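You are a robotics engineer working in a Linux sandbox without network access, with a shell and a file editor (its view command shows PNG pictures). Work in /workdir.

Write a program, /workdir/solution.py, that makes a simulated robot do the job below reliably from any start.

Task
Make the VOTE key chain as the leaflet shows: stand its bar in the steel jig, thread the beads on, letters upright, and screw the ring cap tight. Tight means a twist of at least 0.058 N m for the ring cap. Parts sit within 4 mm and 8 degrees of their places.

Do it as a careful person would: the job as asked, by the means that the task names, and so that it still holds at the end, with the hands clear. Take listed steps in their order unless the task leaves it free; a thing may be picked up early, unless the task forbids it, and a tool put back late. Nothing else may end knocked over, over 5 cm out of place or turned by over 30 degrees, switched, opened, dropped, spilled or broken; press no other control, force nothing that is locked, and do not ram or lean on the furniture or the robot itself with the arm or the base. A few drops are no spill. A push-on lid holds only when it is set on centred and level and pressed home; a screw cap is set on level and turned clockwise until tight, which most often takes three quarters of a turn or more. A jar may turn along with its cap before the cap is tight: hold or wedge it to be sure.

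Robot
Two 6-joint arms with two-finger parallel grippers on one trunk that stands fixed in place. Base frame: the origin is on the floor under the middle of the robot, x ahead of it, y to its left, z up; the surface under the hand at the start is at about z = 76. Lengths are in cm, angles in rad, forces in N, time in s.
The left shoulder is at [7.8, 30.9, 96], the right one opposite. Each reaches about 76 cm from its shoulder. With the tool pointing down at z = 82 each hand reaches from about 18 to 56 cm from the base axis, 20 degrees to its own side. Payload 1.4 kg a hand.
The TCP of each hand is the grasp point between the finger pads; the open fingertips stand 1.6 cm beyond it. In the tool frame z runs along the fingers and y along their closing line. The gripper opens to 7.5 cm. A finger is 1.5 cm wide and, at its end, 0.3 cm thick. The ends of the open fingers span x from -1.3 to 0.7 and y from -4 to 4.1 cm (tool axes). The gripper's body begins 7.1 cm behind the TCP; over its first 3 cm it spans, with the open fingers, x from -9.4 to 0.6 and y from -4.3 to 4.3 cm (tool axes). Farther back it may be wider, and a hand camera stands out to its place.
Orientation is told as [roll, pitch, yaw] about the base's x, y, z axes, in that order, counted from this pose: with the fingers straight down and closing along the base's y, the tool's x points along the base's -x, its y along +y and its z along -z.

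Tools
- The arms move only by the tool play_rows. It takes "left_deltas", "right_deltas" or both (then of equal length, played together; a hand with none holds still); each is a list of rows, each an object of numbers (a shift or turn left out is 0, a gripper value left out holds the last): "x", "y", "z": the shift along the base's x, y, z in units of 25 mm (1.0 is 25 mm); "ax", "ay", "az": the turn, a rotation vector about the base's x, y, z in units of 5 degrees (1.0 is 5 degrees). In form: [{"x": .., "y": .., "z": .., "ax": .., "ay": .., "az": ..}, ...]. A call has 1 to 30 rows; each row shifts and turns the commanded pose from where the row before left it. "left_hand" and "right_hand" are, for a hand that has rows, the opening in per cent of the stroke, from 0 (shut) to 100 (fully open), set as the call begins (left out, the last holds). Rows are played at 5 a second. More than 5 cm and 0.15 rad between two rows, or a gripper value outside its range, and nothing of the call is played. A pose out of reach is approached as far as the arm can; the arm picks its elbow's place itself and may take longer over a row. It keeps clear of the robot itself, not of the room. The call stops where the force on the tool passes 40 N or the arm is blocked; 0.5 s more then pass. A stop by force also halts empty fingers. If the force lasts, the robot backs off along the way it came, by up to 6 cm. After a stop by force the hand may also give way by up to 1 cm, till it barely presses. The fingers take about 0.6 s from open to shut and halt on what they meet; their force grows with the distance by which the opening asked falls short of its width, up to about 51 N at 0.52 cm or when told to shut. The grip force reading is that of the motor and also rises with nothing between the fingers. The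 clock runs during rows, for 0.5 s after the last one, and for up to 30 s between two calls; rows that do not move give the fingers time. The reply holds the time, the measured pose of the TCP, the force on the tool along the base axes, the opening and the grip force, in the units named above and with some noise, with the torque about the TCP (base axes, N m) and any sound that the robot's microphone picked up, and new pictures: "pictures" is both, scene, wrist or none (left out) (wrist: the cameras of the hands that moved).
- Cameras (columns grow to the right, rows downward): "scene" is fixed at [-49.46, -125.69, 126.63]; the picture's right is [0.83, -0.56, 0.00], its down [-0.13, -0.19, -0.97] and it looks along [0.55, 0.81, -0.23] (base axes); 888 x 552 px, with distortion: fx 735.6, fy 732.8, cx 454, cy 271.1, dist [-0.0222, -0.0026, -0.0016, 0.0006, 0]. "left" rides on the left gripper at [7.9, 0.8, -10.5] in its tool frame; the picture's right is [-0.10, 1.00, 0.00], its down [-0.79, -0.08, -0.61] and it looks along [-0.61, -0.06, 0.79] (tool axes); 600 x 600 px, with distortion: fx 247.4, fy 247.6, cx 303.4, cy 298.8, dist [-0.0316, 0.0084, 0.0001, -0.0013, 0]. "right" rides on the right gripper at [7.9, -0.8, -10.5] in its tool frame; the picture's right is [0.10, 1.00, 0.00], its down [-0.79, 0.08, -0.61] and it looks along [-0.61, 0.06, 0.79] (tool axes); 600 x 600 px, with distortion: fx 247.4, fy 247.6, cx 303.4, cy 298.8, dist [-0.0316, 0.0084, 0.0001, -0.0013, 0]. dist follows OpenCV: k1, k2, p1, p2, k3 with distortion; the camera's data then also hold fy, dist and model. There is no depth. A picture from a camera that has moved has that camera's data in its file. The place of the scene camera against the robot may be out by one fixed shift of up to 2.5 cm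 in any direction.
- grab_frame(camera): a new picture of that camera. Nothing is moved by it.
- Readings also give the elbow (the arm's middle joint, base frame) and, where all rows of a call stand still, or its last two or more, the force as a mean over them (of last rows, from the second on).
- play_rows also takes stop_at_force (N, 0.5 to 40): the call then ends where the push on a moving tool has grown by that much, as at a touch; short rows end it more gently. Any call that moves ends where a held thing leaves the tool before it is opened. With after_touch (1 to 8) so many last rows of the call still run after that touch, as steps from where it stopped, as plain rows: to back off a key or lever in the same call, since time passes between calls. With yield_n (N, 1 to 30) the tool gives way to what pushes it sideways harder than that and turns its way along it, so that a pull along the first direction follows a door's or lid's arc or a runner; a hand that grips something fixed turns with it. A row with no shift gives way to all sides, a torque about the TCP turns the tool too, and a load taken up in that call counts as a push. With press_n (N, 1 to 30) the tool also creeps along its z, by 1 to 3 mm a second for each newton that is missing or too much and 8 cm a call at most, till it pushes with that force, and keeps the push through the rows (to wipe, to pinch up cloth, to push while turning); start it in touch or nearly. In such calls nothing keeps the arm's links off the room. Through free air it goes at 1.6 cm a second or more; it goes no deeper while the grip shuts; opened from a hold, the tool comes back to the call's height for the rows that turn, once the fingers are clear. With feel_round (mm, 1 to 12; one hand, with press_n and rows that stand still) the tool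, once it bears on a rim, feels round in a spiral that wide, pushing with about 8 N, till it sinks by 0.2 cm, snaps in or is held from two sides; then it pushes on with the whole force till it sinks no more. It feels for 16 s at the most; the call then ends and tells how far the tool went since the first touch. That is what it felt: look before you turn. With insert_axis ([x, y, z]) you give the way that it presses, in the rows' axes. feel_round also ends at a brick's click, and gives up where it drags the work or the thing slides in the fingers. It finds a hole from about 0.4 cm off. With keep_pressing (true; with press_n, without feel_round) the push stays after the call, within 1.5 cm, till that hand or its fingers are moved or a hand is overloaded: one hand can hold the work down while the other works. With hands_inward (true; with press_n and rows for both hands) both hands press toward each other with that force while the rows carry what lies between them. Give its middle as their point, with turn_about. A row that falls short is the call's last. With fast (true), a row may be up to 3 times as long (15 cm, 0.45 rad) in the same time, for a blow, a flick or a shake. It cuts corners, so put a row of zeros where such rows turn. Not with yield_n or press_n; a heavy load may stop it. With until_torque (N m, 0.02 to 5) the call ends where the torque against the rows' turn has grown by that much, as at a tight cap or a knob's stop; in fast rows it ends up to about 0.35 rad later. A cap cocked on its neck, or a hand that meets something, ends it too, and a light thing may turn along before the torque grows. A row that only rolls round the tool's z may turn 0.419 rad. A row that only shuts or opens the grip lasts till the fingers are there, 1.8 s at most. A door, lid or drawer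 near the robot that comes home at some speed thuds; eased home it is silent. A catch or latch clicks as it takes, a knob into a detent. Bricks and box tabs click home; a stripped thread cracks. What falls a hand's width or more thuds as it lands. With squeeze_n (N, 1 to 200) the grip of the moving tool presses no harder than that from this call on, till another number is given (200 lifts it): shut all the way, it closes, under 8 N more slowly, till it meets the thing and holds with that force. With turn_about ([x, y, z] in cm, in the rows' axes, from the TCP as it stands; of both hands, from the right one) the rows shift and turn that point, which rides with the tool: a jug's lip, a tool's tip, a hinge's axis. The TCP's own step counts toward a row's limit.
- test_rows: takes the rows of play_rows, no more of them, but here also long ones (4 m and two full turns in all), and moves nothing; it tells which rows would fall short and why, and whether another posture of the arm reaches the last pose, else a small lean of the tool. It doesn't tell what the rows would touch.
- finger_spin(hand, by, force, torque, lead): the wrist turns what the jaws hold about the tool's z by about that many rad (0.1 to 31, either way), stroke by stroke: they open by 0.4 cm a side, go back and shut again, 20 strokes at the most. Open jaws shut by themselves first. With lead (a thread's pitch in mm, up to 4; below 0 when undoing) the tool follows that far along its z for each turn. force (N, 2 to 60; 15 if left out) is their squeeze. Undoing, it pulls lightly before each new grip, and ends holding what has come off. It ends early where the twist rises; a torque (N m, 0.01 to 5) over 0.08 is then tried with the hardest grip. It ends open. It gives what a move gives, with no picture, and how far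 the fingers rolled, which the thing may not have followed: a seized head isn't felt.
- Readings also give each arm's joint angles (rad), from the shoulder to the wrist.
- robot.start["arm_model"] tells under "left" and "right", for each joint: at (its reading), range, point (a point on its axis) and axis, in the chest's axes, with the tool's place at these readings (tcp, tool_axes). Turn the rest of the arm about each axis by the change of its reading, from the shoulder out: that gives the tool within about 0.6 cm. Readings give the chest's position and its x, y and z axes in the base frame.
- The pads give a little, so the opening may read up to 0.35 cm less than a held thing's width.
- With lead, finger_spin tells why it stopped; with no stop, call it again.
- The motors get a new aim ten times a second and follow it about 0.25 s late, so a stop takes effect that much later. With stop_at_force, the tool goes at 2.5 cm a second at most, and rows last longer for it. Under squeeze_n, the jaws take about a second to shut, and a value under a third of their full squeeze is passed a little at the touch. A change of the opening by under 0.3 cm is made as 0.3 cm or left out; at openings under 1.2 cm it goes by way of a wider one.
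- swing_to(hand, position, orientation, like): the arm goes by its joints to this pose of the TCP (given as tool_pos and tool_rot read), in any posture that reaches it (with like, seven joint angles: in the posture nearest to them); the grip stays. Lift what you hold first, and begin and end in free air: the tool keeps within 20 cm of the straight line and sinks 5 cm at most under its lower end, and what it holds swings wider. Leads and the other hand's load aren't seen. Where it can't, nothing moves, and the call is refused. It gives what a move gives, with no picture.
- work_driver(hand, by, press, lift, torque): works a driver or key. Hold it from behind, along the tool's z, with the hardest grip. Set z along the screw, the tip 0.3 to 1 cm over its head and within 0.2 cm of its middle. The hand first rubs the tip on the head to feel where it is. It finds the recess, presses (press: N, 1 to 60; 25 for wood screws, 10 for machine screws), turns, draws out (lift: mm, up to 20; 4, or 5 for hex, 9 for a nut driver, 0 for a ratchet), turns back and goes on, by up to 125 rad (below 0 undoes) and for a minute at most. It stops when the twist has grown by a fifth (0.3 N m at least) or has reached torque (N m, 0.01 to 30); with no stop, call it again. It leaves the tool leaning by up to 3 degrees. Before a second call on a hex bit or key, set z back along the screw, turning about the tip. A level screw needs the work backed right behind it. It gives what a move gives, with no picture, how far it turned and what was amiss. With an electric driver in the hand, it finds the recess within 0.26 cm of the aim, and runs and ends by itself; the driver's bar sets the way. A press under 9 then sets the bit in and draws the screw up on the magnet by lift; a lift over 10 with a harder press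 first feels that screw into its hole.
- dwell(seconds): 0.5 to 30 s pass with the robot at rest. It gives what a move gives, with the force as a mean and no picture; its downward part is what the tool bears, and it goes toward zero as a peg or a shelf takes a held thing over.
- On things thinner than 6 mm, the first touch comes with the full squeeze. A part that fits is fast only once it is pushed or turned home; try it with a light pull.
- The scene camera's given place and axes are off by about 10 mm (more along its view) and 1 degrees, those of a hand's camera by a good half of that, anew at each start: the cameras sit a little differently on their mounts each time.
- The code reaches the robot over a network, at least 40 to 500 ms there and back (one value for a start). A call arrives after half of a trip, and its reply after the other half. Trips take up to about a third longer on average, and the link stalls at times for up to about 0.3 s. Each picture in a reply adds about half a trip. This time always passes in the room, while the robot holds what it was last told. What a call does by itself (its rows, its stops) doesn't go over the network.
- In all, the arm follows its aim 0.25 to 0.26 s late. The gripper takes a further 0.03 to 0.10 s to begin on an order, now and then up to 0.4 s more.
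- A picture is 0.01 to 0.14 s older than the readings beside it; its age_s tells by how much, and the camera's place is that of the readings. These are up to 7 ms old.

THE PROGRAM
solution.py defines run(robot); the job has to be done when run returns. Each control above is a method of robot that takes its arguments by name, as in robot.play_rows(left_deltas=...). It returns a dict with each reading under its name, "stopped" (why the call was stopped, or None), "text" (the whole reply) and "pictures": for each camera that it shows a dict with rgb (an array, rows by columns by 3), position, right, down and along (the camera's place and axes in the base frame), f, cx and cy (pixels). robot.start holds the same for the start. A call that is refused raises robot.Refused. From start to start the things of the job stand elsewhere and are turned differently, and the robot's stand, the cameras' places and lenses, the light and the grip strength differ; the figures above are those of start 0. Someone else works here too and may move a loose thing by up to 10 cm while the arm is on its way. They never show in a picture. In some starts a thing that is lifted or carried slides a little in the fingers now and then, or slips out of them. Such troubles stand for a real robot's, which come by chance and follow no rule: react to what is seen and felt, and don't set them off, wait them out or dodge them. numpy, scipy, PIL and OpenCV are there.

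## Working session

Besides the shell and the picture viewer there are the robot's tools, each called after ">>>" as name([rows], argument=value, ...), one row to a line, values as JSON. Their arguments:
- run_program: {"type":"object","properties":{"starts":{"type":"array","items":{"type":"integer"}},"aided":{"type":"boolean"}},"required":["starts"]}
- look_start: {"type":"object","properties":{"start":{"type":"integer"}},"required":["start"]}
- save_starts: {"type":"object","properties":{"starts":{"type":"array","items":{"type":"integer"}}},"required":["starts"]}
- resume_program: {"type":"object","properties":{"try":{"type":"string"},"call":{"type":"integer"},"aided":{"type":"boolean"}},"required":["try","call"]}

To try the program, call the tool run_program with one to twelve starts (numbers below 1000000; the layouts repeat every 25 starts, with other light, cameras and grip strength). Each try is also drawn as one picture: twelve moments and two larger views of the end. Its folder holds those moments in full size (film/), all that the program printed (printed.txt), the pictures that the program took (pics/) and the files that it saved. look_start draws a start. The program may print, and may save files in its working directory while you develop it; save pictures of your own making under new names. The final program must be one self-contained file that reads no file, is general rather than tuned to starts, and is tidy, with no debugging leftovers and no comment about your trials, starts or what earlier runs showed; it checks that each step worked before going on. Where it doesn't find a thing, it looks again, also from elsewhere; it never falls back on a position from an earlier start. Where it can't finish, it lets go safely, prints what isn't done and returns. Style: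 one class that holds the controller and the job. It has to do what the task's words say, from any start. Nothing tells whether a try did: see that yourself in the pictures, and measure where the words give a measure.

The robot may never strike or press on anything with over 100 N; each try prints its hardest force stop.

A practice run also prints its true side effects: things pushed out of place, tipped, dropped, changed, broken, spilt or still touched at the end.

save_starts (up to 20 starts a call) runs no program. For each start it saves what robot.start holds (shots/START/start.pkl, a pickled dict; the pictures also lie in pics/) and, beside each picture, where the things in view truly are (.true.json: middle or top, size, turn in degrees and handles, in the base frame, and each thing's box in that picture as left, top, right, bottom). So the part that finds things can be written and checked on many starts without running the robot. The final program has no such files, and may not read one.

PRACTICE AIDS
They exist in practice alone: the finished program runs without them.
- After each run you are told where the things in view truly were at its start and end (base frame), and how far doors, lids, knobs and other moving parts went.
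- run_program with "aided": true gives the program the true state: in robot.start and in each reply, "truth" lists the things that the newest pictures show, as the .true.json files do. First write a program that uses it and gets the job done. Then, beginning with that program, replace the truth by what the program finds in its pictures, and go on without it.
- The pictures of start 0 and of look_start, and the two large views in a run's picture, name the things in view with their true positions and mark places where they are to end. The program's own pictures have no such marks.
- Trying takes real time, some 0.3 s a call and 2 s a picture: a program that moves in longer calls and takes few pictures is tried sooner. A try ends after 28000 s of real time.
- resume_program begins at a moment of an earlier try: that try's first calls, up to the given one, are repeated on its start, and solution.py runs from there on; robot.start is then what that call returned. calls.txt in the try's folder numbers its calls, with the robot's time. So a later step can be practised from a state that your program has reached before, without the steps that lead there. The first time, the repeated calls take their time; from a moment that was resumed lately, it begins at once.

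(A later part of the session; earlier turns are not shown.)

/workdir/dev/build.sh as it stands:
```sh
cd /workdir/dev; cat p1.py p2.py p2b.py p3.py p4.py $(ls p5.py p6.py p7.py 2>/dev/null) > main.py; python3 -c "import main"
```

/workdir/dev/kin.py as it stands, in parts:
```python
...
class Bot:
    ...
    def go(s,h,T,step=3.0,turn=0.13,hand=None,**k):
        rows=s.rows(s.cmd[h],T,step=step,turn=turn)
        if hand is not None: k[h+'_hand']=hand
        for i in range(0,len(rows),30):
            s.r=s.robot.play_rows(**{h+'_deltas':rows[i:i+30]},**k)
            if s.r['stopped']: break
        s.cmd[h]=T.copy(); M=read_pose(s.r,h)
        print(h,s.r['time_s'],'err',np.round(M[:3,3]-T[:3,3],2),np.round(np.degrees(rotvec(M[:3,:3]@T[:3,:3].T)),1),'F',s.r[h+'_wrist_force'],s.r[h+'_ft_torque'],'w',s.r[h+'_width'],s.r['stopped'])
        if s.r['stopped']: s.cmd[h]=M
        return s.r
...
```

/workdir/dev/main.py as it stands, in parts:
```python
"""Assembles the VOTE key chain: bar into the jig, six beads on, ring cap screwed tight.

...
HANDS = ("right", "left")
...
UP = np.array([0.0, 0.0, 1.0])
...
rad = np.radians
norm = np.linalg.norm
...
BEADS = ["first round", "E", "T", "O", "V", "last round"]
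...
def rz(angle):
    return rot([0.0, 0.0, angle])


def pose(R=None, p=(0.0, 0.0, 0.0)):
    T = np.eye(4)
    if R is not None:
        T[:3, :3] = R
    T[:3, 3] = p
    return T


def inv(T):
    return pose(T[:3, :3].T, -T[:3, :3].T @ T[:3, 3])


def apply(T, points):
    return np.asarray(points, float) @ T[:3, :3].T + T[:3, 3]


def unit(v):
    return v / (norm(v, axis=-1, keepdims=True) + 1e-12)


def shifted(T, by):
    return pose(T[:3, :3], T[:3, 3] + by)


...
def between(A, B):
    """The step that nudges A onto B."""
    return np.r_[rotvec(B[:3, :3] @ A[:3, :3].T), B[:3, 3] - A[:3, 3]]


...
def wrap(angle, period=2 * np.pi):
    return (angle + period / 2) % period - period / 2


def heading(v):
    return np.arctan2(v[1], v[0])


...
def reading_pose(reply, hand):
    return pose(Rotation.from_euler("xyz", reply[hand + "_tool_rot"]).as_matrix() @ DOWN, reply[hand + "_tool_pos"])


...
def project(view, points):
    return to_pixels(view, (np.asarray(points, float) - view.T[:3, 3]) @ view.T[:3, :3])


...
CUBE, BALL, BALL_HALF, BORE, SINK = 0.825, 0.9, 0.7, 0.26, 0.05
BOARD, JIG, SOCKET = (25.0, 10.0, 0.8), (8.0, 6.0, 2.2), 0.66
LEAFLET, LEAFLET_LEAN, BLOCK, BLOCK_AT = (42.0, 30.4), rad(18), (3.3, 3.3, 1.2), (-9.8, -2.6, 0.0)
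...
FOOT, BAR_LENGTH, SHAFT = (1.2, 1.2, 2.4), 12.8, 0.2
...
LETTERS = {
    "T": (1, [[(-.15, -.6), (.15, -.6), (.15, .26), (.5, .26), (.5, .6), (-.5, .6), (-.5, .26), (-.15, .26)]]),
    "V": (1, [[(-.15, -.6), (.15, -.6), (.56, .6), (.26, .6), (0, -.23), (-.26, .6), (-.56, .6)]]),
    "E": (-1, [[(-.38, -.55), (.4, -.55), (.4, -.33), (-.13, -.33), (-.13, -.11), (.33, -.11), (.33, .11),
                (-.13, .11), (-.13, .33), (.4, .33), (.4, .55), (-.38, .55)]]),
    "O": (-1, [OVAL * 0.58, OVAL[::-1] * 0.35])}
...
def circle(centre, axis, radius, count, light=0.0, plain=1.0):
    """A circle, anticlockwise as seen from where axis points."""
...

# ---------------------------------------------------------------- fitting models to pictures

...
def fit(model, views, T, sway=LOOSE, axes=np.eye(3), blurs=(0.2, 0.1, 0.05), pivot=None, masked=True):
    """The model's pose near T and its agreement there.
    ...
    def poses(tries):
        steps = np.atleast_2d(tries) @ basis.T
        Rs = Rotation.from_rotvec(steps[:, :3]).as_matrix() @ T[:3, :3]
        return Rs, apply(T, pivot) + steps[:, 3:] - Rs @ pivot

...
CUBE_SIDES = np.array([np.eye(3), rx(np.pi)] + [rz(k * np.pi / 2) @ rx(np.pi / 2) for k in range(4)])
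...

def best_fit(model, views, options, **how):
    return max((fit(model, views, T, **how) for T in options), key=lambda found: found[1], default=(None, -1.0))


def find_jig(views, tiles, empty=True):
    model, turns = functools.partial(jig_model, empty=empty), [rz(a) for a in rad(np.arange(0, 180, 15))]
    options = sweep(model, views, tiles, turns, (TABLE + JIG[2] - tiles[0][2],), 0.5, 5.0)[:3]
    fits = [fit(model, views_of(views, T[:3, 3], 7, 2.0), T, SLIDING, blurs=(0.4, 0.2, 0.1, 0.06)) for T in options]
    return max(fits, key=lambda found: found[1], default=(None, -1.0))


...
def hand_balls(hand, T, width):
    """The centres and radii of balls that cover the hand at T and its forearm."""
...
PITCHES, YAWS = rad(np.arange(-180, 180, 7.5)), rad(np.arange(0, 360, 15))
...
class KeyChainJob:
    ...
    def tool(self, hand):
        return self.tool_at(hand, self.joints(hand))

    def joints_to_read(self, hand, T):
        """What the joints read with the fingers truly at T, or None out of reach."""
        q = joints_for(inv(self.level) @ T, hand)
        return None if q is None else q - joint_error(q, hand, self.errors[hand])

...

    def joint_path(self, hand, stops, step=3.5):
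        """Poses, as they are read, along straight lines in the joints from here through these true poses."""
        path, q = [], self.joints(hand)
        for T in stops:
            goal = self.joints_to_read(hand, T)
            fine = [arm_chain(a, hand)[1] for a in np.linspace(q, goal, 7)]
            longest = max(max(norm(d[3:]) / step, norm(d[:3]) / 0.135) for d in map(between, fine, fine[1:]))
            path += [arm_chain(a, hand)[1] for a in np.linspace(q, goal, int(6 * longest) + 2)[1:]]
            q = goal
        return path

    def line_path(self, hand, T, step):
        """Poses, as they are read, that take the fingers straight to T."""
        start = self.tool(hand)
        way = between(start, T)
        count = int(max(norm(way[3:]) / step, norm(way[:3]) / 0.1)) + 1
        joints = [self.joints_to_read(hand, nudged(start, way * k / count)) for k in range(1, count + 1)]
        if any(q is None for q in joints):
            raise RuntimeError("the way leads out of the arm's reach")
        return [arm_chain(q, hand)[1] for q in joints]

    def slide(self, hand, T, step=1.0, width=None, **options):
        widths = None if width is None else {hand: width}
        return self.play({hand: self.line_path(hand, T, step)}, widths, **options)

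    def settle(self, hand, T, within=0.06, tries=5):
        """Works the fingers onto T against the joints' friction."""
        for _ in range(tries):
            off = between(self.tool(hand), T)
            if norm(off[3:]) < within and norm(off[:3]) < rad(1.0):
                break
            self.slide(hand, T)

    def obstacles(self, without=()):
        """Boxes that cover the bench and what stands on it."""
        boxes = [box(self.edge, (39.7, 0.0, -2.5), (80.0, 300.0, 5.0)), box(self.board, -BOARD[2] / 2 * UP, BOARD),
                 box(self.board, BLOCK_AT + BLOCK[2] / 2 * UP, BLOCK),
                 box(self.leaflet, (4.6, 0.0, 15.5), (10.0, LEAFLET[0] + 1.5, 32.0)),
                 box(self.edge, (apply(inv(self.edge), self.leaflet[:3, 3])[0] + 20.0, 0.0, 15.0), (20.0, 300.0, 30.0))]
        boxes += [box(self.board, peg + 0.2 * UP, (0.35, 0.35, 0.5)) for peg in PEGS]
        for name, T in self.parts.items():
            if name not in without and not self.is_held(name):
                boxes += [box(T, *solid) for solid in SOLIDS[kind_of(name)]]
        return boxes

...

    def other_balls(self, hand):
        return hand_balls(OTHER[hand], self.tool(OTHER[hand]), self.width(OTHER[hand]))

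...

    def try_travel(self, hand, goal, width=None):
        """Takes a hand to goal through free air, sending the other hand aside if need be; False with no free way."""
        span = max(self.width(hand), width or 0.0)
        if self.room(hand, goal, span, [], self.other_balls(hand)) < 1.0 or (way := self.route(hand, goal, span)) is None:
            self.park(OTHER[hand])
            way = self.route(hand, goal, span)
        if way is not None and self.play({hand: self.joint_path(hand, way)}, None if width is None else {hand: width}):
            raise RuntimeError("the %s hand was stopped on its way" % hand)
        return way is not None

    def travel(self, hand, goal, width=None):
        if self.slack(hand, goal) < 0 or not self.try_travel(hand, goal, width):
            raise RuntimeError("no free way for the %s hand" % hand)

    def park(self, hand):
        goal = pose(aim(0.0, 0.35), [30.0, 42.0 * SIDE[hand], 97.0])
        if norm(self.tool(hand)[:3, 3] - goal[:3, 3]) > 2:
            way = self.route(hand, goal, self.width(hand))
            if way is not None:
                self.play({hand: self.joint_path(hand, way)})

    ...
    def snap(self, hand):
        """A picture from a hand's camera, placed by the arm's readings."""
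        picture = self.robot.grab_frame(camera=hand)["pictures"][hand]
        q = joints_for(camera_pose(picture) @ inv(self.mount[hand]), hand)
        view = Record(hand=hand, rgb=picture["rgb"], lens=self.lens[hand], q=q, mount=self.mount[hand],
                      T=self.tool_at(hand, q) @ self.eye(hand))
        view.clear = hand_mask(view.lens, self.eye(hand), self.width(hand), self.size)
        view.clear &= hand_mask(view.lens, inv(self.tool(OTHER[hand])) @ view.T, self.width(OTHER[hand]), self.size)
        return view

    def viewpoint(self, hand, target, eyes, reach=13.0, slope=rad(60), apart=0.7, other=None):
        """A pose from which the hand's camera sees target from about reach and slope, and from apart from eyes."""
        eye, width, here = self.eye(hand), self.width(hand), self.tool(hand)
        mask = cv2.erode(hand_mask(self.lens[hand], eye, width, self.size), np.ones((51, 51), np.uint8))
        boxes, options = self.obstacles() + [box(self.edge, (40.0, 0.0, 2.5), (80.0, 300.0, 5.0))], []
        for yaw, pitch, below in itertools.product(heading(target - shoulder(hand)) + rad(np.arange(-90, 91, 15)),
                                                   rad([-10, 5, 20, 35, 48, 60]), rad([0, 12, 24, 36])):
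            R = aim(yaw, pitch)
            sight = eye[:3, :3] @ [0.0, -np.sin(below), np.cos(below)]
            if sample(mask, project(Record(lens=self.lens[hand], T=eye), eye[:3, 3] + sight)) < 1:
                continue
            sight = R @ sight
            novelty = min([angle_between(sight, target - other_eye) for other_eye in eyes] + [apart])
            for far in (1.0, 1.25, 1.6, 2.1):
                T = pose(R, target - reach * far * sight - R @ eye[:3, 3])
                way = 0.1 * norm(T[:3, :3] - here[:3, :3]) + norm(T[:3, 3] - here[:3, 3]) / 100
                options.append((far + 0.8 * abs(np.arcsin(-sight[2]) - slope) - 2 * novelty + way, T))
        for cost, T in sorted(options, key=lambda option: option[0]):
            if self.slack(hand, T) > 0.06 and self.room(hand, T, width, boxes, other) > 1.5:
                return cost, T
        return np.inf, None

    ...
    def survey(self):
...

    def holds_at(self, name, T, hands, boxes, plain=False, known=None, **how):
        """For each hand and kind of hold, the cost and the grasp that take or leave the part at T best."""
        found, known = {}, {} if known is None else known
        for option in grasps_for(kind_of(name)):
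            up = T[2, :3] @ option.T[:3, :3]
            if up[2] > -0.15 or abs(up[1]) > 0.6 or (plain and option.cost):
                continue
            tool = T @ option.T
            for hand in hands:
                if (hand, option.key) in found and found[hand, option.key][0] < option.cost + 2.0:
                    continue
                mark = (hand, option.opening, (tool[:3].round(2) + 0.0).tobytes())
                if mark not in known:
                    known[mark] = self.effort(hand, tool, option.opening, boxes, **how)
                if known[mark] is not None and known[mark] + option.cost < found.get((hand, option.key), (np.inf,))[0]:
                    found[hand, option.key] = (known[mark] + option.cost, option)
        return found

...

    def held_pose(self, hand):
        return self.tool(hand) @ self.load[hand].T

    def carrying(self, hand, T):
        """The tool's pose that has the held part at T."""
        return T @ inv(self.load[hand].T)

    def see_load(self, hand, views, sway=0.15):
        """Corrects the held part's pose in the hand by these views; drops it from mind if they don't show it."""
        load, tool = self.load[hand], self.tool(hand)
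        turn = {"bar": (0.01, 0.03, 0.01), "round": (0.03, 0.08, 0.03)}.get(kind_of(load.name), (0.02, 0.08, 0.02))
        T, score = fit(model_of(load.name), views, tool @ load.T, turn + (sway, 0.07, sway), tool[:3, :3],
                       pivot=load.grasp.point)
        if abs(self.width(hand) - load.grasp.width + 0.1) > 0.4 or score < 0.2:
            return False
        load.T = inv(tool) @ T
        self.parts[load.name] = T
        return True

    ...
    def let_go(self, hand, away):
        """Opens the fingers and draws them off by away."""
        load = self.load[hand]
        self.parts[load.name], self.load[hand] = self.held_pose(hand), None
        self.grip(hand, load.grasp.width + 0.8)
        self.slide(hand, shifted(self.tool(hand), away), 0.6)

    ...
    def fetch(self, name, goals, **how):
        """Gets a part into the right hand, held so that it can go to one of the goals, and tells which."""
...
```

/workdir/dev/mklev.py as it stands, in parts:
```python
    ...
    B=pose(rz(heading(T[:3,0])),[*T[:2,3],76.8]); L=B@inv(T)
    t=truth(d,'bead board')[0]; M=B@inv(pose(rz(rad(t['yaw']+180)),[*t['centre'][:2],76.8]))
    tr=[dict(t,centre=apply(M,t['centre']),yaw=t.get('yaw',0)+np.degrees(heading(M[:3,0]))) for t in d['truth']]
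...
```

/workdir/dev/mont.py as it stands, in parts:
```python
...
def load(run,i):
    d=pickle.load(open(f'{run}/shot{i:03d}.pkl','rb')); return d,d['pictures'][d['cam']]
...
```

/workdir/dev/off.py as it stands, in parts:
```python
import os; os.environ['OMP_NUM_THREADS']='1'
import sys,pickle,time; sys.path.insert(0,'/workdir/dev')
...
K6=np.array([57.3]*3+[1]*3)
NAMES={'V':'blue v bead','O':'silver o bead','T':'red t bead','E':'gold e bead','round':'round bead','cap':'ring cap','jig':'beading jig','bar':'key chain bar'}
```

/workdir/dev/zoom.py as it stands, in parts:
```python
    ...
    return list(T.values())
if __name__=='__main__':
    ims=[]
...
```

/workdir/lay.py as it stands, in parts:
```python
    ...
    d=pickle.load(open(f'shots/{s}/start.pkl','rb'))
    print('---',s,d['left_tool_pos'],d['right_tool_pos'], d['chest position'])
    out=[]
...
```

```bash
cd /workdir; cat > dev/p7.py <<'EOF'

    # ------------------------------------------------------------ working at the jig

    def post_observer(self, target, working):
        """Stands the left hand where it sees target from the side, clear of the right hand at these poses."""
        balls = [hand_balls("right", T, 3.0) for T in working]
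        other = tuple(np.concatenate(part) for part in zip(*balls))
        eye = (working[0] @ self.eye("right"))[:3, 3]
        T = self.viewpoint("left", target, [eye], reach=15.0, slope=rad(25), apart=1.4, other=other)[1]
        return T is not None and self.try_travel("left", T)

    def anchored(self, hand, model, T, point):
        """A new view, shifted so that it shows this point of a thing at T just where it is thought to be."""
        view, place = self.snap(hand), apply(T, point)
        sight = unit(place - view.T[:3, 3])
        across = unit(np.cross(UP, sight))
        axes = np.c_[across, np.cross(sight, across), sight]
        found, score = fit(model, [view], T, (0.0, 0.0, 0.03, 0.3, 0.3, 0.0), axes, (0.3, 0.15, 0.08, 0.05), point)
        view.T = shifted(view.T, place - apply(found, point))
        return view if score > 0.25 else None

    def line_up(self, goal, model, T, point, hands, within):
        """Brings the held part to goal as seen against a thing at T; False if either isn't to be seen."""
        for _ in range(5):
            views = [view for hand in hands if (view := self.anchored(hand, model, T, point))]
            if not views or not self.see_load("right", views, 0.25):
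                return False
            off = between(self.held_pose("right"), goal)
            if norm(off[3:5]) < within and abs(off[5]) < 0.25:
                break
            self.settle("right", self.carrying("right", goal), within, 3)
        return True

    def stand_bar(self):
        jig = self.parts["jig"]
        goals = [jig @ pose(rz(k * np.pi / 2), -SOCKET_DEPTH * UP) for k in range(4)]
        goal = self.fetch("bar", goals)
        over = shifted(goal, (SOCKET_DEPTH + 1.5) * UP)
        self.travel("right", self.carrying("right", over))
        watched = self.post_observer(jig[:3, 3] + UP, [self.carrying("right", T) for T in (goal, over)])
        hands = HANDS if watched else HANDS[:1]
        for height, within in ((1.0, 0.1), (0.35, 0.04)):
            near = shifted(goal, (SOCKET_DEPTH + height) * UP)
            self.slide("right", self.carrying("right", near), 0.4)
            self.line_up(near, jig_model, jig, np.zeros(3), hands, within)
        self.slide("right", self.carrying("right", goal), 0.2)
        [self.snap(hand) for hand in hands]
        self.let_go("right", -4.0 * unit(self.tool("right")[:3, 2] * [1, 1, 0]))
        [self.snap(hand) for hand in hands]
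        self.parts["bar"] = goal

    def thread(self, name):
        bar, half = self.parts["bar"], CUBE if name in LETTERS else BALL_HALF
        top = FOOT[2] + sum(2 * (CUBE if bead in LETTERS else BALL_HALF) for bead in self.threaded)
        tip = BAR_LENGTH * UP
        sides = CUBE_SIDES[:1] if name in ("V", "T", "E") else CUBE_SIDES[:2]
        turns = YAWS[::6] if name in LETTERS else YAWS
        goals = [bar @ pose(rz(yaw) @ side, tip + (half + 0.4) * UP) for side in sides for yaw in turns]
        goal = self.fetch(name, goals, rises=(1.5, -5.0))
        self.travel("right", self.carrying("right", shifted(goal, 1.2 * UP)))
        lean = -self.tool("right")[2, 2]
        depth = min(6.4 / max(lean, 0.5), BAR_LENGTH - top - half - 0.25) + half + 0.4
        end = shifted(goal, -depth * bar[:3, 2])
        watched = self.post_observer(apply(bar, tip), [self.carrying("right", T) for T in (goal, end)])
        hands = HANDS if watched else HANDS[:1]
        model = functools.partial(bar_model, FOOT[2], covered=max(top, BAR_LENGTH - 5.0))
        self.slide("right", self.carrying("right", goal), 0.4)
        self.line_up(goal, model, bar, tip, hands, 0.08)
        self.slide("right", self.carrying("right", shifted(goal, -2.0 * bar[:3, 2])), 0.2)
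        [self.snap(hand) for hand in hands]
        self.slide("right", self.carrying("right", end), 0.4)
        self.let_go("right", -4.0 * unit(self.tool("right")[:3, 2] * [1, 1, 0]))
        [self.snap(hand) for hand in hands]
        self.parts[name] = pose(end[:3, :3], apply(bar, (top + half) * UP))
        self.threaded.append(name)
EOF
sed -i 's/^BOARD, JIG, SOCKET = (25.0, 10.0, 0.8), (8.0, 6.0, 2.2), 0.66/BOARD, JIG, SOCKET, SOCKET_DEPTH = (25.0, 10.0, 0.8), (8.0, 6.0, 2.2), 0.66, 1.4/' dev/p2.py
bash dev/build.sh
cat > dev/wrap.py <<'EOF'
import os; os.environ['OMP_NUM_THREADS']='1'; os.environ['OPENBLAS_NUM_THREADS']='1'
import sys,time,pickle,traceback,glob; sys.path.insert(0,'/workdir/dev')
import main as M
from main import *
cv2.setNumThreads(1)
np.set_printoptions(suppress=True,precision=2,linewidth=200)
K6=np.array([57.3]*3+[1]*3)
NAMES={'V':'blue v bead','O':'silver o bead','T':'red t bead','E':'gold e bead','round':'round bead','cap':'ring cap','jig':'beading jig','bar':'key chain bar'}
S=Record(calls=0,depth=0,t=0,truth=[],all={},ov=0,draw=False,f=None,snaps=0,job=None)
def log(*a):
    if S.f is None: S.f=open('log.txt','a')
    print('%4d %6.1f c%5.1f'%(S.calls,S.t,time.process_time()),'  '*S.depth,*a,file=S.f,flush=True)
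def draw(v,model,T,half,n=200,c=None,T0=None):
    c=T[:3,3] if c is None else c
    d=unit(c-v.T[:3,3]); r=unit(np.cross(d,UP)); dn=np.cross(d,r); g=np.linspace(-half,half,n)
    im=cv2.remap(v.rgb,project(v,c+g[None,:,None]*r+g[:,None,None]*dn).astype(np.float32),None,cv2.INTER_CUBIC)
    for TT,col in ((T0,(255,0,255)),(T,(0,255,0))):
      if model and TT is not None:
        rows=model(apply(inv(TT),v.T[:3,3])); L=(apply(TT,rows[:,:3])-v.T[:3,3])@np.array([r,dn,d]).T
        uv=(L[:,:2]/L[:,2:]*norm(c-v.T[:3,3])+half)/(2*half)*(n-1)
        for p in uv[::2 if col[0] else 1]:
            if abs(p).max()<3000: cv2.circle(im,tuple(np.int32(p*16)),10,col,-1,cv2.LINE_AA,4)
    return im
def mname(m): return getattr(m,'__name__',None) or m.func.__name__+str(m.args)
_fit=M.fit
def fit_logged(model,views,T,*a,**k):
    R,s=_fit(model,views,T,*a,**k)
    if S.draw and sys._getframe(1).f_code.co_name not in('<listcomp>','<genexpr>','search','best_fit','find_jig'):
        p=model(apply(inv(R),views[0].T[:3,3]))[:,:3]; mid=(p.min(0)+p.max(0))/2; half=norm(p-mid,axis=1).max()+0.7
        S.ov+=1; ims=[draw(v,model,R,half,220,apply(R,mid),T) for v in views[:3]]
        im=np.ascontiguousarray(np.hstack(ims)); cv2.putText(im,'%d %.2f'%(S.ov,s),(3,14),0,0.5,(255,120,0),1,cv2.LINE_AA)
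        cv2.imwrite('ov%03d.jpg'%S.ov,im[:,:,::-1],[cv2.IMWRITE_JPEG_QUALITY,92])
        log('fit ov%d'%S.ov,mname(model),''.join(v.hand[0] for v in views),'s=%.2f'%s,'turn',between(T,R)[:3]*57.3,'shift',apply(R,mid)-apply(T,mid))
    return R,s
M.fit=fit_logged
class Proxy:
    def __init__(s,robot): s.r=robot; s.start=robot.start; s.Refused=robot.Refused; s.note(robot.start)
    def note(s,r):
        S.t=r.get('time_s',S.t)
        if r.get('truth'):
            S.truth=[t for t in r['truth'] if 'centre' in t]
            for t in S.truth: S.all[t['name'],tuple(np.round(np.array(t['centre'][:2])/2))]=t
    def __getattr__(s,n):
        f=getattr(s.r,n)
        def g(**k):
            r=f(**k); S.calls+=1; s.note(r)
            if n!='grab_frame':
                h='left' if 'left_deltas' in k and 'right_deltas' not in k else k.get('hand','right')
                if S.draw or r.get('stopped'): log('>',n[:4],h[0],len(k.get(h+'_deltas',[])),{a:(round(b,2) if isinstance(b,float) else b) for a,b in k.items() if 'deltas' not in a} or '','p',np.array(r[h+'_tool_pos']),'F',np.array(r[h+'_wrist_force']),'M',np.array(r[h+'_ft_torque']),'w',r[h+'_width'],r[h+'_finger_force'],r.get('stopped') or '',[l for l in r['text'].split('\n') if 'sound' in l or 'hear' in l] or '')
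            elif S.draw: log('>snap',k['camera'])
            return r
        return g
def tr(name):
    return [t for t in S.truth if t['name']==NAMES[name.split()[-1]]]
def trs(*names): return ' | '.join('%s %s y%s t%s'%(n,np.array(t['centre']),t.get('yaw'),t.get('tilt')) for n in names for t in tr(n))
def brief(x):
    if isinstance(x,np.ndarray):
        if x.shape==(4,4): return '[%s z%s]'%(x[:3,3],x[:3,2])
        return str(x) if x.size<7 else 'arr'
    if isinstance(x,(list,tuple)): return '(%s)'%','.join(map(brief,x)) if len(x)<4 else 'list%d'%len(x)
    if isinstance(x,Record): return '{%s}'%' '.join('%s=%s'%(k,brief(v)) for k,v in vars(x).items() if k in('hand','key','grasp','to','final','opening','name','cost'))
    if isinstance(x,float): return '%.2f'%x
    return mname(x) if callable(x) else str(x)
QUIET={'eye','joints','tool_at','tool','joints_to_read','slack','width','play','joint_path','line_path','obstacles','is_held','room','other_balls','effort','holds_at','held_pose','carrying','snap','slide','tiles','travel','route','viewpoint','anchored','settle','grip','spots','try_travel'}
def wrapm(n,f):
    def g(self,*a,**k):
        log(n,*map(brief,a)); S.depth+=1
        try: r=f(self,*a,**k)
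        finally: S.depth-=1
        if r is not None: log(' =',n,brief(r))
        if n in('line_up','let_go','pick','see_load') and S.truth:
            ld=self.load['right'] or self.load['left']
            log('   truth',trs(*{'jig','bar',ld.name if ld else 'bar'}))
        return r
    return g
for n,f in list(vars(KeyChainJob).items()):
    if callable(f) and not n.startswith('_') and n not in QUIET: setattr(KeyChainJob,n,wrapm(n,f))
def save(j,tag):
    d={k:v for k,v in vars(j).items() if k not in('robot','views','pairs')}
    d['reply']={k:v for k,v in d['reply'].items() if k!='pictures'}
    pickle.dump((d,S.calls,S.ov),open('ck_%s.pkl'%tag,'wb')); log('CHECKPOINT',tag,'call',S.calls)
def restore(robot,path):
    j=KeyChainJob.__new__(KeyChainJob); d,S.calls,ov=pickle.load(open(path,'rb')); vars(j).update(d); j.views=[]; j.pairs=[]
    j.robot=Proxy(robot); S.job=j
    if 'right_tool_pos' in robot.start: j.reply=robot.start
    return j
def fresh(robot):
    S.job=KeyChainJob(Proxy(robot)); return S.job
def compare(j):
    tb=[t for k,t in S.all.items() if k[0]=='bead board']
    if not tb: return
    tb=tb[0]; dy=wrap(heading(j.board[:3,0])-rad(tb['yaw']),np.pi)
    G=pose(rz(dy),j.board[:3,3]*[1,1,0])@pose(p=-np.array(tb['centre'])*[1,1,0]); out=[]
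    for n,T in j.parts.items():
        c=apply(T,{'bar':(0,0,6.4),'cap':(0,0,2.15),'jig':(0,0,-1.1)}.get(n,(0,0,0)))
        e=min((c-apply(G,t['centre']) for k,t in S.all.items() if k[0]==NAMES[n.split()[-1]]),key=norm,default=np.full(3,9.))
        out.append('%s %s'%(n,np.round(e*10).astype(int)))
    log('ERR mm',' '.join(out)); return ' '.join(out)
def guarded(f):
    def run(robot):
        try: f(robot)
        except Exception: log(traceback.format_exc()); print(traceback.format_exc()[-400:])
        print('calls',S.calls,'t %.0f cpu %.0f'%(S.t,time.process_time()))
    return run
EOF
cat > solution.py <<'EOF'
import sys; sys.path.insert(0,'/workdir/dev')
from wrap import *
@guarded
def run(robot):
    j=fresh(robot)
    j.survey(); print(compare(j)); print('missing',[n for n in BEADS+['bar','cap'] if n not in j.parts])
    j.park('left')
    save(j,'survey')
    S.draw=True
    j.stand_bar(); save(j,'bar')
    for n in BEADS[:2]:
        j.thread(n); save(j,n.split()[0])
EOF
python3 -c "import sys; sys.path.insert(0,'dev'); import wrap"
```

```text
(no output)
```

>>> run_program(starts=[0,1,4], aided=true)

```text
start 0: the program ran to its end; ended at 172 s after 79 calls; force stops 0; side effects: kc bar is still touched; picture: runs/008_start0/film.png
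truly, at the start (base frame, cm): beading jig middle [38.4, -24.1, 77.1], turned 35.0 degrees; key chain bar middle [43.6, -8.8, 83.2], turned -90.0 degrees; round bead middle [34.6, 6.6, 76.7], turned 167.0 degrees; gold e bead middle [39.9, 14.9, 76.8], turned -82.0 degrees; red t bead middle [38.4, 10.8, 77.6], turned -85.0 degrees; silver o bead middle [44.8, 7.3, 77.6], turned -11.0 degrees; blue v bead middle [38.4, 4.4, 77.6], turned -96.0 degrees; round bead middle [34.6, -4.6, 76.7], turned 80.0 degrees; ring cap middle [47.3, -7.9, 76.6], turned -14.0 degrees; key chain leaflet middle [56.0, -10.0, 90.5], turned -90.0 degrees; stir stick middle [43.4, 53.2, 76.1], turned -94.0 degrees; stir stick middle [46.6, 54.0, 76.1], turned -89.0 degrees; stir stick middle [49.8, 53.2, 76.1], turned -92.0 degrees; bead board middle [41.0, 1.0, 77.0], turned -90.0 degrees; stir stick middle [53.0, 54.0, 76.1], turned -87.0 degrees; mixing cup middle [65.0, 45.0, 80.3], turned -90.0 degrees
truly, at the end (base frame, cm): beading jig middle [38.4, -24.1, 77.1], turned 35.0 degrees; key chain bar middle [43.5, -8.9, 85.9], turned -90.0 degrees; round bead middle [34.6, 6.6, 76.7], turned 167.0 degrees; red t bead middle [38.4, 10.8, 77.6], turned -85.0 degrees; silver o bead middle [44.8, 7.3, 77.6], turned -11.0 degrees; blue v bead middle [38.4, 4.4, 77.6], turned -96.0 degrees; round bead middle [34.6, -4.6, 76.7], turned 80.0 degrees; ring cap middle [47.3, -7.9, 76.6], turned -14.0 degrees; key chain leaflet middle [56.0, -10.0, 90.5], turned -90.0 degrees; bead board middle [41.0, 1.0, 77.0], turned -90.0 degrees; stir stick middle [43.4, 53.2, 76.1], turned -94.0 degrees; stir stick middle [46.6, 54.0, 76.1], turned -89.0 degrees; charm mould left edge middle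 [69.5, -16.8, 76.2], turned to 0.0 degrees (shut 0.0, open 80.0); stir stick middle [49.8, 53.2, 76.1], turned -92.0 degrees; charm mould middle [69.5, -23.0, 76.4], turned -90.0 degrees; round flag charm middle [72.2, -18.8, 76.5], turned -90.0 degrees
truly, parts that move: kitchen scale tare button slides from 0 (shut) to 2 (open) mm: -0 at the start, -0 to -0 on the way, -0 at the end; charm mould right edge turns from 0 (shut) to 80 (open) degrees: -0 at the start, -0 to -0 on the way, -0 at the end; charm mould left edge turns from 0 (shut) to 80 (open) degrees: 0 at the start, 0 to 0 on the way, 0 at the end; letter mould left edge turns from 0 (shut) to 80 (open) degrees: 0 at the start, 0 to 0 on the way, 0 at the end
jig [-1  0  0] bar [ 0  0 -1] first round [0 0 0] last round [0 0 0] E [ 0 -1  1] V [0 0 1] T [0 0 1] cap [ 1 -1  0] O [0 0 1]
missing []
^^^^^^^^^^^^^^^^^^^^^^^^^^
  File "/workdir/dev/main.py", line 842, in clearance
    gaps = norm(np.maximum(over[near], 0), axis=1) + np.minimum(worst[near], 0) - radii[near]
                                                                                  ~~~~~^^^^^^
IndexError: boolean index did not match indexed array along axis 0; size of axis is 1 but size of corresponding boolean axis is 40

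calls 79 t 171 cpu 45

start 1: the program ran to its end; ended at 128 s after 78 calls; force stops 0; side effects: kc bar is still touched; picture: runs/008_start1/film.png
truly, at the start (base frame, cm): beading jig middle [44.3, -6.7, 77.1], turned -171.0 degrees; key chain bar middle [48.6, 1.2, 83.2], turned -90.0 degrees; round bead middle [45.4, 0.8, 77.5], turned -91.0 degrees; gold e bead middle [50.5, 5.5, 77.6], turned -29.0 degrees; red t bead middle [43.4, 20.8, 77.6], turned -85.0 degrees; silver o bead middle [48.6, 20.8, 77.6], turned -76.0 degrees; blue v bead middle [43.8, 11.4, 77.6], turned -171.0 degrees; round bead middle [46.5, 7.8, 77.5], turned 144.0 degrees; ring cap middle [39.5, 13.2, 76.7], turned 147.0 degrees; bead board middle [46.0, 11.0, 77.0], turned -90.0 degrees; key chain leaflet middle [60.6, -0.8, 90.5], turned -89.0 degrees; stir stick middle [48.4, 63.2, 76.1], turned -94.0 degrees; stir stick middle [51.6, 64.0, 76.1], turned -89.0 degrees; stir stick middle [54.8, 63.2, 76.1], turned -92.0 degrees; stir stick middle [58.0, 64.0, 76.1], turned -87.0 degrees
truly, at the end (base frame, cm): beading jig middle [44.3, -6.7, 77.1], turned -171.0 degrees; key chain bar middle [48.5, 1.2, 85.7], turned -90.0 degrees; round bead middle [45.3, 0.8, 77.5], turned -91.0 degrees; gold e bead middle [50.4, 5.5, 77.6], turned -29.0 degrees; red t bead middle [43.4, 20.8, 77.6], turned -85.0 degrees; silver o bead middle [48.6, 20.8, 77.6], turned -76.0 degrees; blue v bead middle [43.8, 11.4, 77.6], turned -171.0 degrees; round bead middle [46.4, 7.8, 77.5], turned 143.0 degrees; ring cap middle [39.5, 13.2, 76.7], turned 148.0 degrees; key chain leaflet middle [60.6, -0.8, 90.5], turned -89.0 degrees; bead board middle [46.0,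 11.0, 77.0], turned -90.0 degrees; letter mould middle [74.5, 10.0, 76.5], turned -90.0 degrees; letter mould left edge middle [74.3, 16.6, 76.5], turned to 0.0 degrees (shut 0.0, open 80.0); stir stick middle [48.4, 63.2, 76.1], turned -94.0 degrees; kitchen scale tare button middle [65.9, 31.5, 77.9], slid to -0.0 (shut 0.0, open 0.2); stir stick middle [51.6, 64.0, 76.1], turned -89.0 degrees
truly, parts that move: kitchen scale tare button slides from 0 (shut) to 2 (open) mm: -0 at the start, -0 to -0 on the way, -0 at the end; charm mould right edge turns from 0 (shut) to 80 (open) degrees: -0 at the start, -0 to -0 on the way, -0 at the end; letter mould left edge turns from 0 (shut) to 80 (open) degrees: 0 at the start, 0 to 0 on the way, 0 at the end; letter mould right edge turns from 0 (shut) to 80 (open) degrees: 0 at the start, 0 to 0 on the way, 0 at the end
jig [0 0 0] bar [0 0 0] first round [0 0 1] last round [0 0 1] cap [0 0 1] V [0 0 1] T [0 0 1] E [0 0 1] O [0 0 1]
missing []
^^^^^^^^^^^^^^^^^^^^^^^^^^
  File "/workdir/dev/main.py", line 842, in clearance
    gaps = norm(np.maximum(over[near], 0), axis=1) + np.minimum(worst[near], 0) - radii[near]
                                                                                  ~~~~~^^^^^^
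IndexError: boolean index did not match indexed array along axis 0; size of axis is 1 but size of corresponding boolean axis is 40

calls 78 t 128 cpu 42

start 4: the program ran to its end; ended at 239 s after 118 calls; force stops 0; side effects: none; picture: runs/008_start4/film.png
truly, at the start (base frame, cm): beading jig middle [47.5, -15.0, 77.1], turned -90.0 degrees; key chain bar middle [48.6, -3.8, 83.2], turned -90.0 degrees; round bead middle [39.9, 0.5, 76.7], turned -114.0 degrees; gold e bead middle [39.0, 14.6, 76.8], turned 29.0 degrees; red t bead middle [43.4, 15.8, 77.6], turned -85.0 degrees; silver o bead middle [50.1, 13.1, 77.6], turned 104.0 degrees; blue v bead middle [52.2, 19.2, 76.8], turned 136.0 degrees; round bead middle [44.5, -7.7, 76.7], turned 150.0 degrees; ring cap middle [49.9, 0.7, 77.3], turned 12.0 degrees; bead board middle [46.0, 6.0, 77.0], turned -90.0 degrees; key chain leaflet middle [61.0, -5.0, 90.5], turned -90.0 degrees
truly, at the end (base frame, cm): beading jig middle [47.5, -15.0, 77.1], turned -90.0 degrees; key chain bar middle [48.6, -0.7, 83.2], turned -88.0 degrees; round bead middle [39.9, 0.5, 76.7], turned -114.0 degrees; gold e bead middle [39.0, 14.6, 76.8], turned 29.0 degrees; red t bead middle [42.9, 18.7, 77.6], turned -83.0 degrees; silver o bead middle [49.7, 16.2, 77.6], turned 106.0 degrees; blue v bead middle [52.2, 19.2, 76.8], turned 136.0 degrees; round bead middle [44.5, -7.7, 76.7], turned 150.0 degrees; ring cap middle [49.7, 3.8, 77.3], turned 14.0 degrees; key chain leaflet middle [61.0, -5.0, 90.5], turned -90.0 degrees; charm mould right edge middle [74.5, -24.3, 76.2], turned to -0.0 degrees (shut 0.0, open 80.0); charm mould middle [74.5, -18.0, 76.4], turned -90.0 degrees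; coaster mould middle [70.0, -43.5, 76.8], turned -90.0 degrees; charm mould left edge middle [74.5, -11.8, 76.2], turned to 0.0 degrees (shut 0.0, open 80.0); white resin blank middle [77.3, -21.8, 76.5], turned -90.0 degrees; stir stick middle [48.4, 58.2, 76.1], turned -94.0 degrees
truly, parts that move: kitchen scale tare button slides from 0 (shut) to 2 (open) mm: -0 at the start, -0 to -0 on the way, -0 at the end; charm mould right edge turns from 0 (shut) to 80 (open) degrees: -0 at the start, -0 to -0 on the way, -0 at the end; letter mould left edge turns from 0 (shut) to 80 (open) degrees: 0 at the start, 0 to 0 on the way, 0 at the end; charm mould left edge turns from 0 (shut) to 80 (open) degrees: 0 at the start, 0 to 0 on the way, 0 at the end; letter mould right edge turns from 0 (shut) to 80 (open) degrees: 0 at the start, 0 to 0 on the way, 0 at the end
jig [0 0 0] bar [0 0 0] first round [1 0 0] last round [0 0 1] E [0 0 0] cap [0 0 0] V [1 1 0] T [0 1 0] O [1 0 0]
missing []
n g
    try: r=f(self,*a,**k)
           ~^^^^^^^^^^^^^
  File "/workdir/dev/main.py", line 1422, in fetch
    self.refind(name)
    ~~~~~~~~~~~^^^^^^
  File "/workdir/dev/wrap.py", line 68, in g
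    try: r=f(self,*a,**k)
           ~^^^^^^^^^^^^^
  File "/workdir/dev/main.py", line 1267, in refind
    raise RuntimeError("the %s is not to be found" % name)
RuntimeError: the bar is not to be found

calls 118 t 238 cpu 49
```

```bash
cd /workdir; cut -c1-220 runs/008_start4/log.txt | grep -v "inspect" | head -70; grep -v inspect runs/008_start0/log.txt | tail -50 | cut -c1-220 | head -36
```

```text
   0    0.0 c  0.5  survey
   0    0.0 c  0.5    scan
  21   26.1 c  0.8     = scan list14
  21   26.1 c  0.8    calibrate list14 list12
  21   26.1 c  3.7    map_bench
  21   26.1 c  8.7      identify (bar) list14 ([48.01 -4.   78.3 ]) 0.30
  21   26.1 c 12.2       = identify ()
  41   68.4 c 13.5    park left
  64  114.6 c 15.7    calibrate list21 list9
  64  114.6 c 20.3    map_bench
  64  114.6 c 21.2      identify (bar) list35 ([48.02 -4.03 78.3 ]) 0.30
  64  114.6 c 24.8       = identify ()
  64  114.6 c 24.8    look_for list8 (list14,list35) list35 list57
  64  114.6 c 25.4      identify list8 list35 list20 0.42
  64  114.6 c 41.9       = identify ()
  64  114.6 c 41.9     = look_for True
  64  114.6 c 41.9  ERR mm jig [0 0 0] bar [0 0 0] first round [1 0 0] last round [0 0 1] E [0 0 0] cap [0 0 0] V [1 1 0] T [0 1 0] O [1 0 0]
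  64  114.6 c 41.9  park left
  64  114.6 c 41.9  CHECKPOINT survey call 64
  64  114.6 c 41.9  stand_bar
  64  114.6 c 41.9    fetch bar list4
  64  114.6 c 41.9      plan bar list4
  64  114.6 c 43.0       = plan {hand=right grasp={key=(shaft,28,2) opening=2.00 cost=0.00} to=[[ 46.87 -15.24  76.8 ] z[ 0. -0.  1.]] final=True}
  64  114.6 c 43.0      pick bar right {key=(shaft,28,2) opening=2.00 cost=0.00}
  65  145.5 c 43.1        > play r 10 {'right_hand': 26.67} p [48.05 -3.79 88.73] F [4.9 2.  0.9] M [0.   0.07 0.05] w 2.0 0.1  
  66  145.5 c 43.1        >snap right
  66  145.5 c 43.2        confirm bar ({hand=right})
  66  145.5 c 43.2          fit ov1 bar_model(1.2,) r s=0.31 turn [ 0.02 -3.02  3.31] shift [-0.47  0.45  0.3 ]
  66  145.5 c 43.2         = confirm True
  67  148.0 c 43.2        > play r 5  p [48.63 -3.01 87.21] F [-0.2 -0.7  1.6] M [-0.02  0.04 -0.07] w 1.99 0.1  
  68  149.2 c 43.2        > play r 1  p [48.34 -2.87 86.86] F [2.  1.4 1.3] M [ 0.02  0.01 -0.04] w 2.0 0.1  
  69  150.3 c 43.2        > play r 1  p [48.19 -2.97 86.63] F [-2.1 -1.4  1.6] M [-0.05  0.01 -0.03] w 2.0 0.0  
  70  151.4 c 43.2        > play r 1  p [48.18 -2.96 86.65] F [-1.9 -1.8 -0.5] M [0.03 0.01 0.04] w 2.0 0.0  
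  71  152.5 c 43.2        > play r 1  p [48.27 -2.91 86.76] F [-2.2 -2.  -0.5] M [ 0.01 -0.01  0.05] w 2.0 0.1  
  72  153.6 c 43.2        > play r 1  p [48.27 -2.9  86.78] F [-1.2 -1.1 -0.2] M [ 0.01 -0.01  0.03] w 2.0 0.0  
  73  153.6 c 43.2        >snap right
  73  153.6 c 43.2        confirm bar ({hand=right})
  73  153.6 c 43.3          fit ov2 bar_model(1.2,) r s=0.15 turn [-2.9   3.16 -0.7 ] shift [-0.3   0.4   0.51]
  73  153.6 c 43.3         = confirm False
  73  153.6 c 43.3        lose bar
  73  153.6 c 43.3       = pick False
  73  153.6 c 43.3         truth jig [ 47.5 -15.   77.1] y-90.0 t0 | bar [48.  -2.  83.4] y-90.0 t10
  73  153.6 c 43.3      refind bar
  74  155.7 c 43.4          > play r 2  p [48.66 -2.13 86.33] F [-5.8 -4.4 -0.7] M [-0.02 -0.06  0.01] w 2.0 0.0  
  75  155.7 c 43.4          >snap right
  76  159.6 c 43.6          > play r 11  p [49.02 -2.88 86.01] F [-3.9 -4.4 -0.1] M [ 0.05 -0.04  0.05] w 1.99 0.1  
  77  159.6 c 43.6          >snap right
  78  165.9 c 43.8          > play r 23  p [47.59 -2.67 85.86] F [7.4 3.  1.2] M [-0.08  0.01 -0.07] w 2.0 0.0  
  79  165.9 c 43.8          >snap right
  80  169.2 c 44.0          > play r 8  p [47.27 -6.31 85.57] F [ 5.   2.  -1.7] M [-0.08  0.   -0.02] w 2.0 0.0  
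  81  169.2 c 44.0          >snap right
  81  169.2 c 44.0        look_for (bar) (list4) list4 list21
  81  169.2 c 44.2          identify (bar) list4 list15 0.42
  81  169.2 c 44.3           = identify ()
  81  169.2 c 44.3         = look_for False
  82  172.9 c 44.4          > play l 9  p [46.22 25.76 85.67] F [-4.6  1.4  0.9] M [-0.05  0.07 -0.04] w 7.5 0.0  
  83  172.9 c 44.5          >snap left
  84  176.7 c 44.6          > play l 11  p [46.38 25.6  85.65] F [-3.3  1.3 -0.1] M [-0.07 -0.02 -0.04] w 7.5 0.0  
  85  176.7 c 44.6          >snap left
  86  183.0 c 44.8          > play l 23  p [45.78 25.96 85.56] F [-3.1 -0.7 -0.7] M [ 0.07 -0.01  0.04] w 7.5 0.0  
  87  183.0 c 44.8          >snap left
  88  185.5 c 44.9          > play l 4  p [45.45 15.53 85.69] F [-5.8  1.5 -0.6] M [-0.02  0.01 -0.05] w 7.5 0.1  
  89  185.5 c 44.9          >snap left
  90  189.3 c 45.1          > play l 11  p [46.29 15.48 85.31] F [ 3.1 -1.4 -0.5] M [-0.03  0.02 -0.04] w 7.5 0.0  
  91  189.3 c 45.1          >snap left
  92  193.2 c 45.2          > play l 11  p [46.34 15.71 85.75] F [-2.8  2.4 -1.9] M [-0.08 -0.01 -0.02] w 7.5 0.1  
  93  193.2 c 45.3          >snap left
  94  195.4 c 45.4          > play l 3  p [46.47  5.97 85.54] F [-6.7  4.6 -0.9] M [ 0.   -0.02 -0.05] w 7.5 0.1  
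  95  195.4 c 45.4          >snap left
  96  199.2 c 45.6          > play l 11  p [46.16  5.35 85.51] F [ 3.6 -1.6 -1.3] M [0.06 0.   0.07] w 7.5 0.1  
  70  159.8 c 44.7        > play r 1  p [43.24 -8.61 86.27] F [ 0.8  0.3 -0.1] M [-0.06 -0.01 -0.03] w 2.05 0.1  
  71  160.9 c 44.7        > play r 1  p [43.11 -8.54 86.36] F [-0.9 -0.1 -1.3] M [ 0.02 -0.01  0.04] w 2.05 0.0  
  72  162.0 c 44.8        > play r 1  p [43.14 -8.49 86.41] F [-2.5 -1.2 -0.9] M [0.04 0.03 0.01] w 2.05 0.0  
  73  163.1 c 44.8        > play r 1  p [43.2  -8.56 86.41] F [-0.2  0.1 -0.2] M [ 0.05 -0.01  0.04] w 2.05 0.1  
  74  163.1 c 44.8        >snap right
  74  163.1 c 44.8        confirm bar ({hand=right})
  74  163.1 c 44.8          fit ov2 bar_model(1.2,) r s=0.59 turn [-0.11 -0.03 -0.14] shift [ 0.07 -0.03  0.06]
  74  163.1 c 44.8         = confirm True
  75  165.6 c 44.8        > play r 4  p [43.16 -8.66 84.56] F [0.1 0.4 1.4] M [-0.01  0.03  0.02] w 2.05 0.0  
  76  166.7 c 44.8        > play r 1  p [43.27 -8.56 84.43] F [-3.8 -1.6  0.4] M [0.01 0.   0.  ] w 2.05 0.1  
  77  169.0 c 44.8        > play r 1 {'squeeze_n': 25.0, 'right_hand': 0.0} p [43.27 -8.61 84.32] F [-0.6 -0.2  0.7] M [-0.02 -0.01 -0.01] w 0.3 25.8  
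  78  171.4 c 44.8        > play r 7  p [43.23 -8.7  87.13] F [ 0.   0.9 -2.2] M [-0.01 -0.03 -0.03] w 0.3 25.3  
  79  171.4 c 44.9        >snap right
  79  171.4 c 44.9        see_load right ({hand=right})
  79  171.4 c 44.9          fit ov3 bar_model(0.0,) r s=0.40 turn [ 0.3  -3.34  0.69] shift [ 0.12  0.05 -0.32]
  79  171.4 c 44.9         = see_load True
  79  171.4 c 44.9           truth jig [ 38.4 -24.1  77.1] y35.0 t0 | bar [43.5 -8.9 85.9] y-90.0 t0
  79  171.4 c 44.9       = pick True
  79  171.4 c 44.9         truth jig [ 38.4 -24.1  77.1] y35.0 t0 | bar [43.5 -8.9 85.9] y-90.0 t0
  79  171.4 c 44.9     = fetch [[ 37.67 -23.37  76.8 ] z[ 0. -0.  1.]]
  79  171.4 c 44.9  Traceback (most recent call last):
  File "/workdir/dev/wrap.py", line 101, in run
    try: f(robot)
         ~^^^^^^^
  File "solution.py", line 10, in run
    j.stand_bar(); save(j,'bar')
    ~~~~~~~~~~~^^
  File "/workdir/dev/wrap.py", line 68, in g
    try: r=f(self,*a,**k)
           ~^^^^^^^^^^^^^
  File "/workdir/dev/main.py", line 1467, in stand_bar
    self.travel("right", self.carrying("right", over))
    ~~~~~~~~~~~^^^^^^^^^^^^^^^^^^^^^^^^^^^^^^^^^^^^^^^
  File "/workdir/dev/main.py", line 1084, in travel
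    if self.slack(hand, goal) < 0 or not self.try_travel(hand, goal, width):
                                         ~~~~~~~~~~~~~~~^^^^^^^^^^^^^^^^^^^
```

View /workdir/runs/008_start4/film.png

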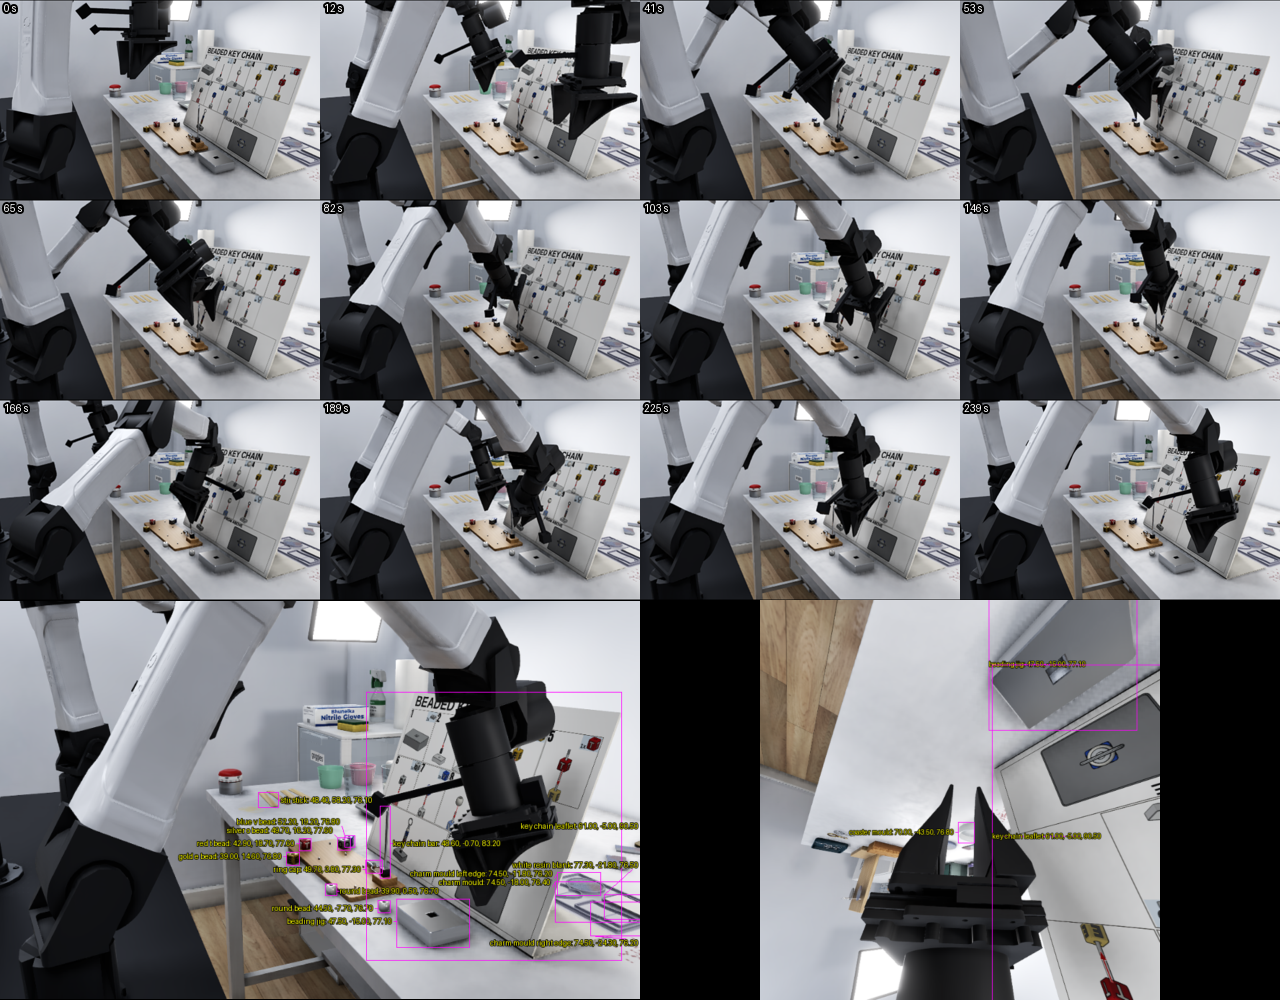

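```bash
cd /workdir; cat > dev/ov.py <<'EOF'
import sys,glob,cv2,numpy as np
# ov.py RUN a b [RUN a b ...] -> tmp/a.jpg
ims=[]; A=sys.argv[1:]
for k in range(0,len(A),3):
    for i in range(int(A[k+1]),int(A[k+2])+1):
        im=cv2.imread('/workdir/runs/%s/ov%03d.jpg'%(A[k],i))
        if im is not None: ims+=[im[:,x:x+220] for x in range(0,im.shape[1],220)]
cols=min(6,len(ims))
while len(ims)%cols: ims.append(np.zeros_like(ims[0]))
cv2.imwrite('/workdir/tmp/a.jpg',np.vstack([np.hstack(ims[i:i+cols]) for i in range(0,len(ims),cols)]),[cv2.IMWRITE_JPEG_QUALITY,90])
EOF
python3 dev/ov.py 008_start4 1 3 008_start0 1 3 008_start1 1 3; ls runs/008_start4 runs/008_start4/pics | head -30; cat runs/008_start4/calls.txt | sed -n 60,70p
```

```text
runs/008_start4:
calls.txt
ck_survey.pkl
film
film.png
log.txt
ov001.jpg
ov002.jpg
pics
printed.txt
solution.py

runs/008_start4/pics:
000_left.json
000_left.png
000_right.json
000_right.png
000_scene.json
000_scene.png
002_right.json
002_right.png
003_left.json
003_left.png
006_right.json
006_right.png
007_left.json
007_left.png
009_right.json
009_right.png
010_left.json
60 105.9 s grab_frame
61 108.9 s play_rows
62 109.3 s grab_frame
63 114.6 s play_rows
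64 115.0 s grab_frame
65 145.5 s play_rows
66 145.9 s grab_frame
67 148.0 s play_rows
68 149.2 s play_rows
69 150.3 s play_rows
70 151.4 s play_rows[ WARN:0@0.009] global loadsave.cpp:275 findDecoder imread_('/workdir/runs/008_start4/ov003.jpg'): can't open/read file: check file path/integrity
```

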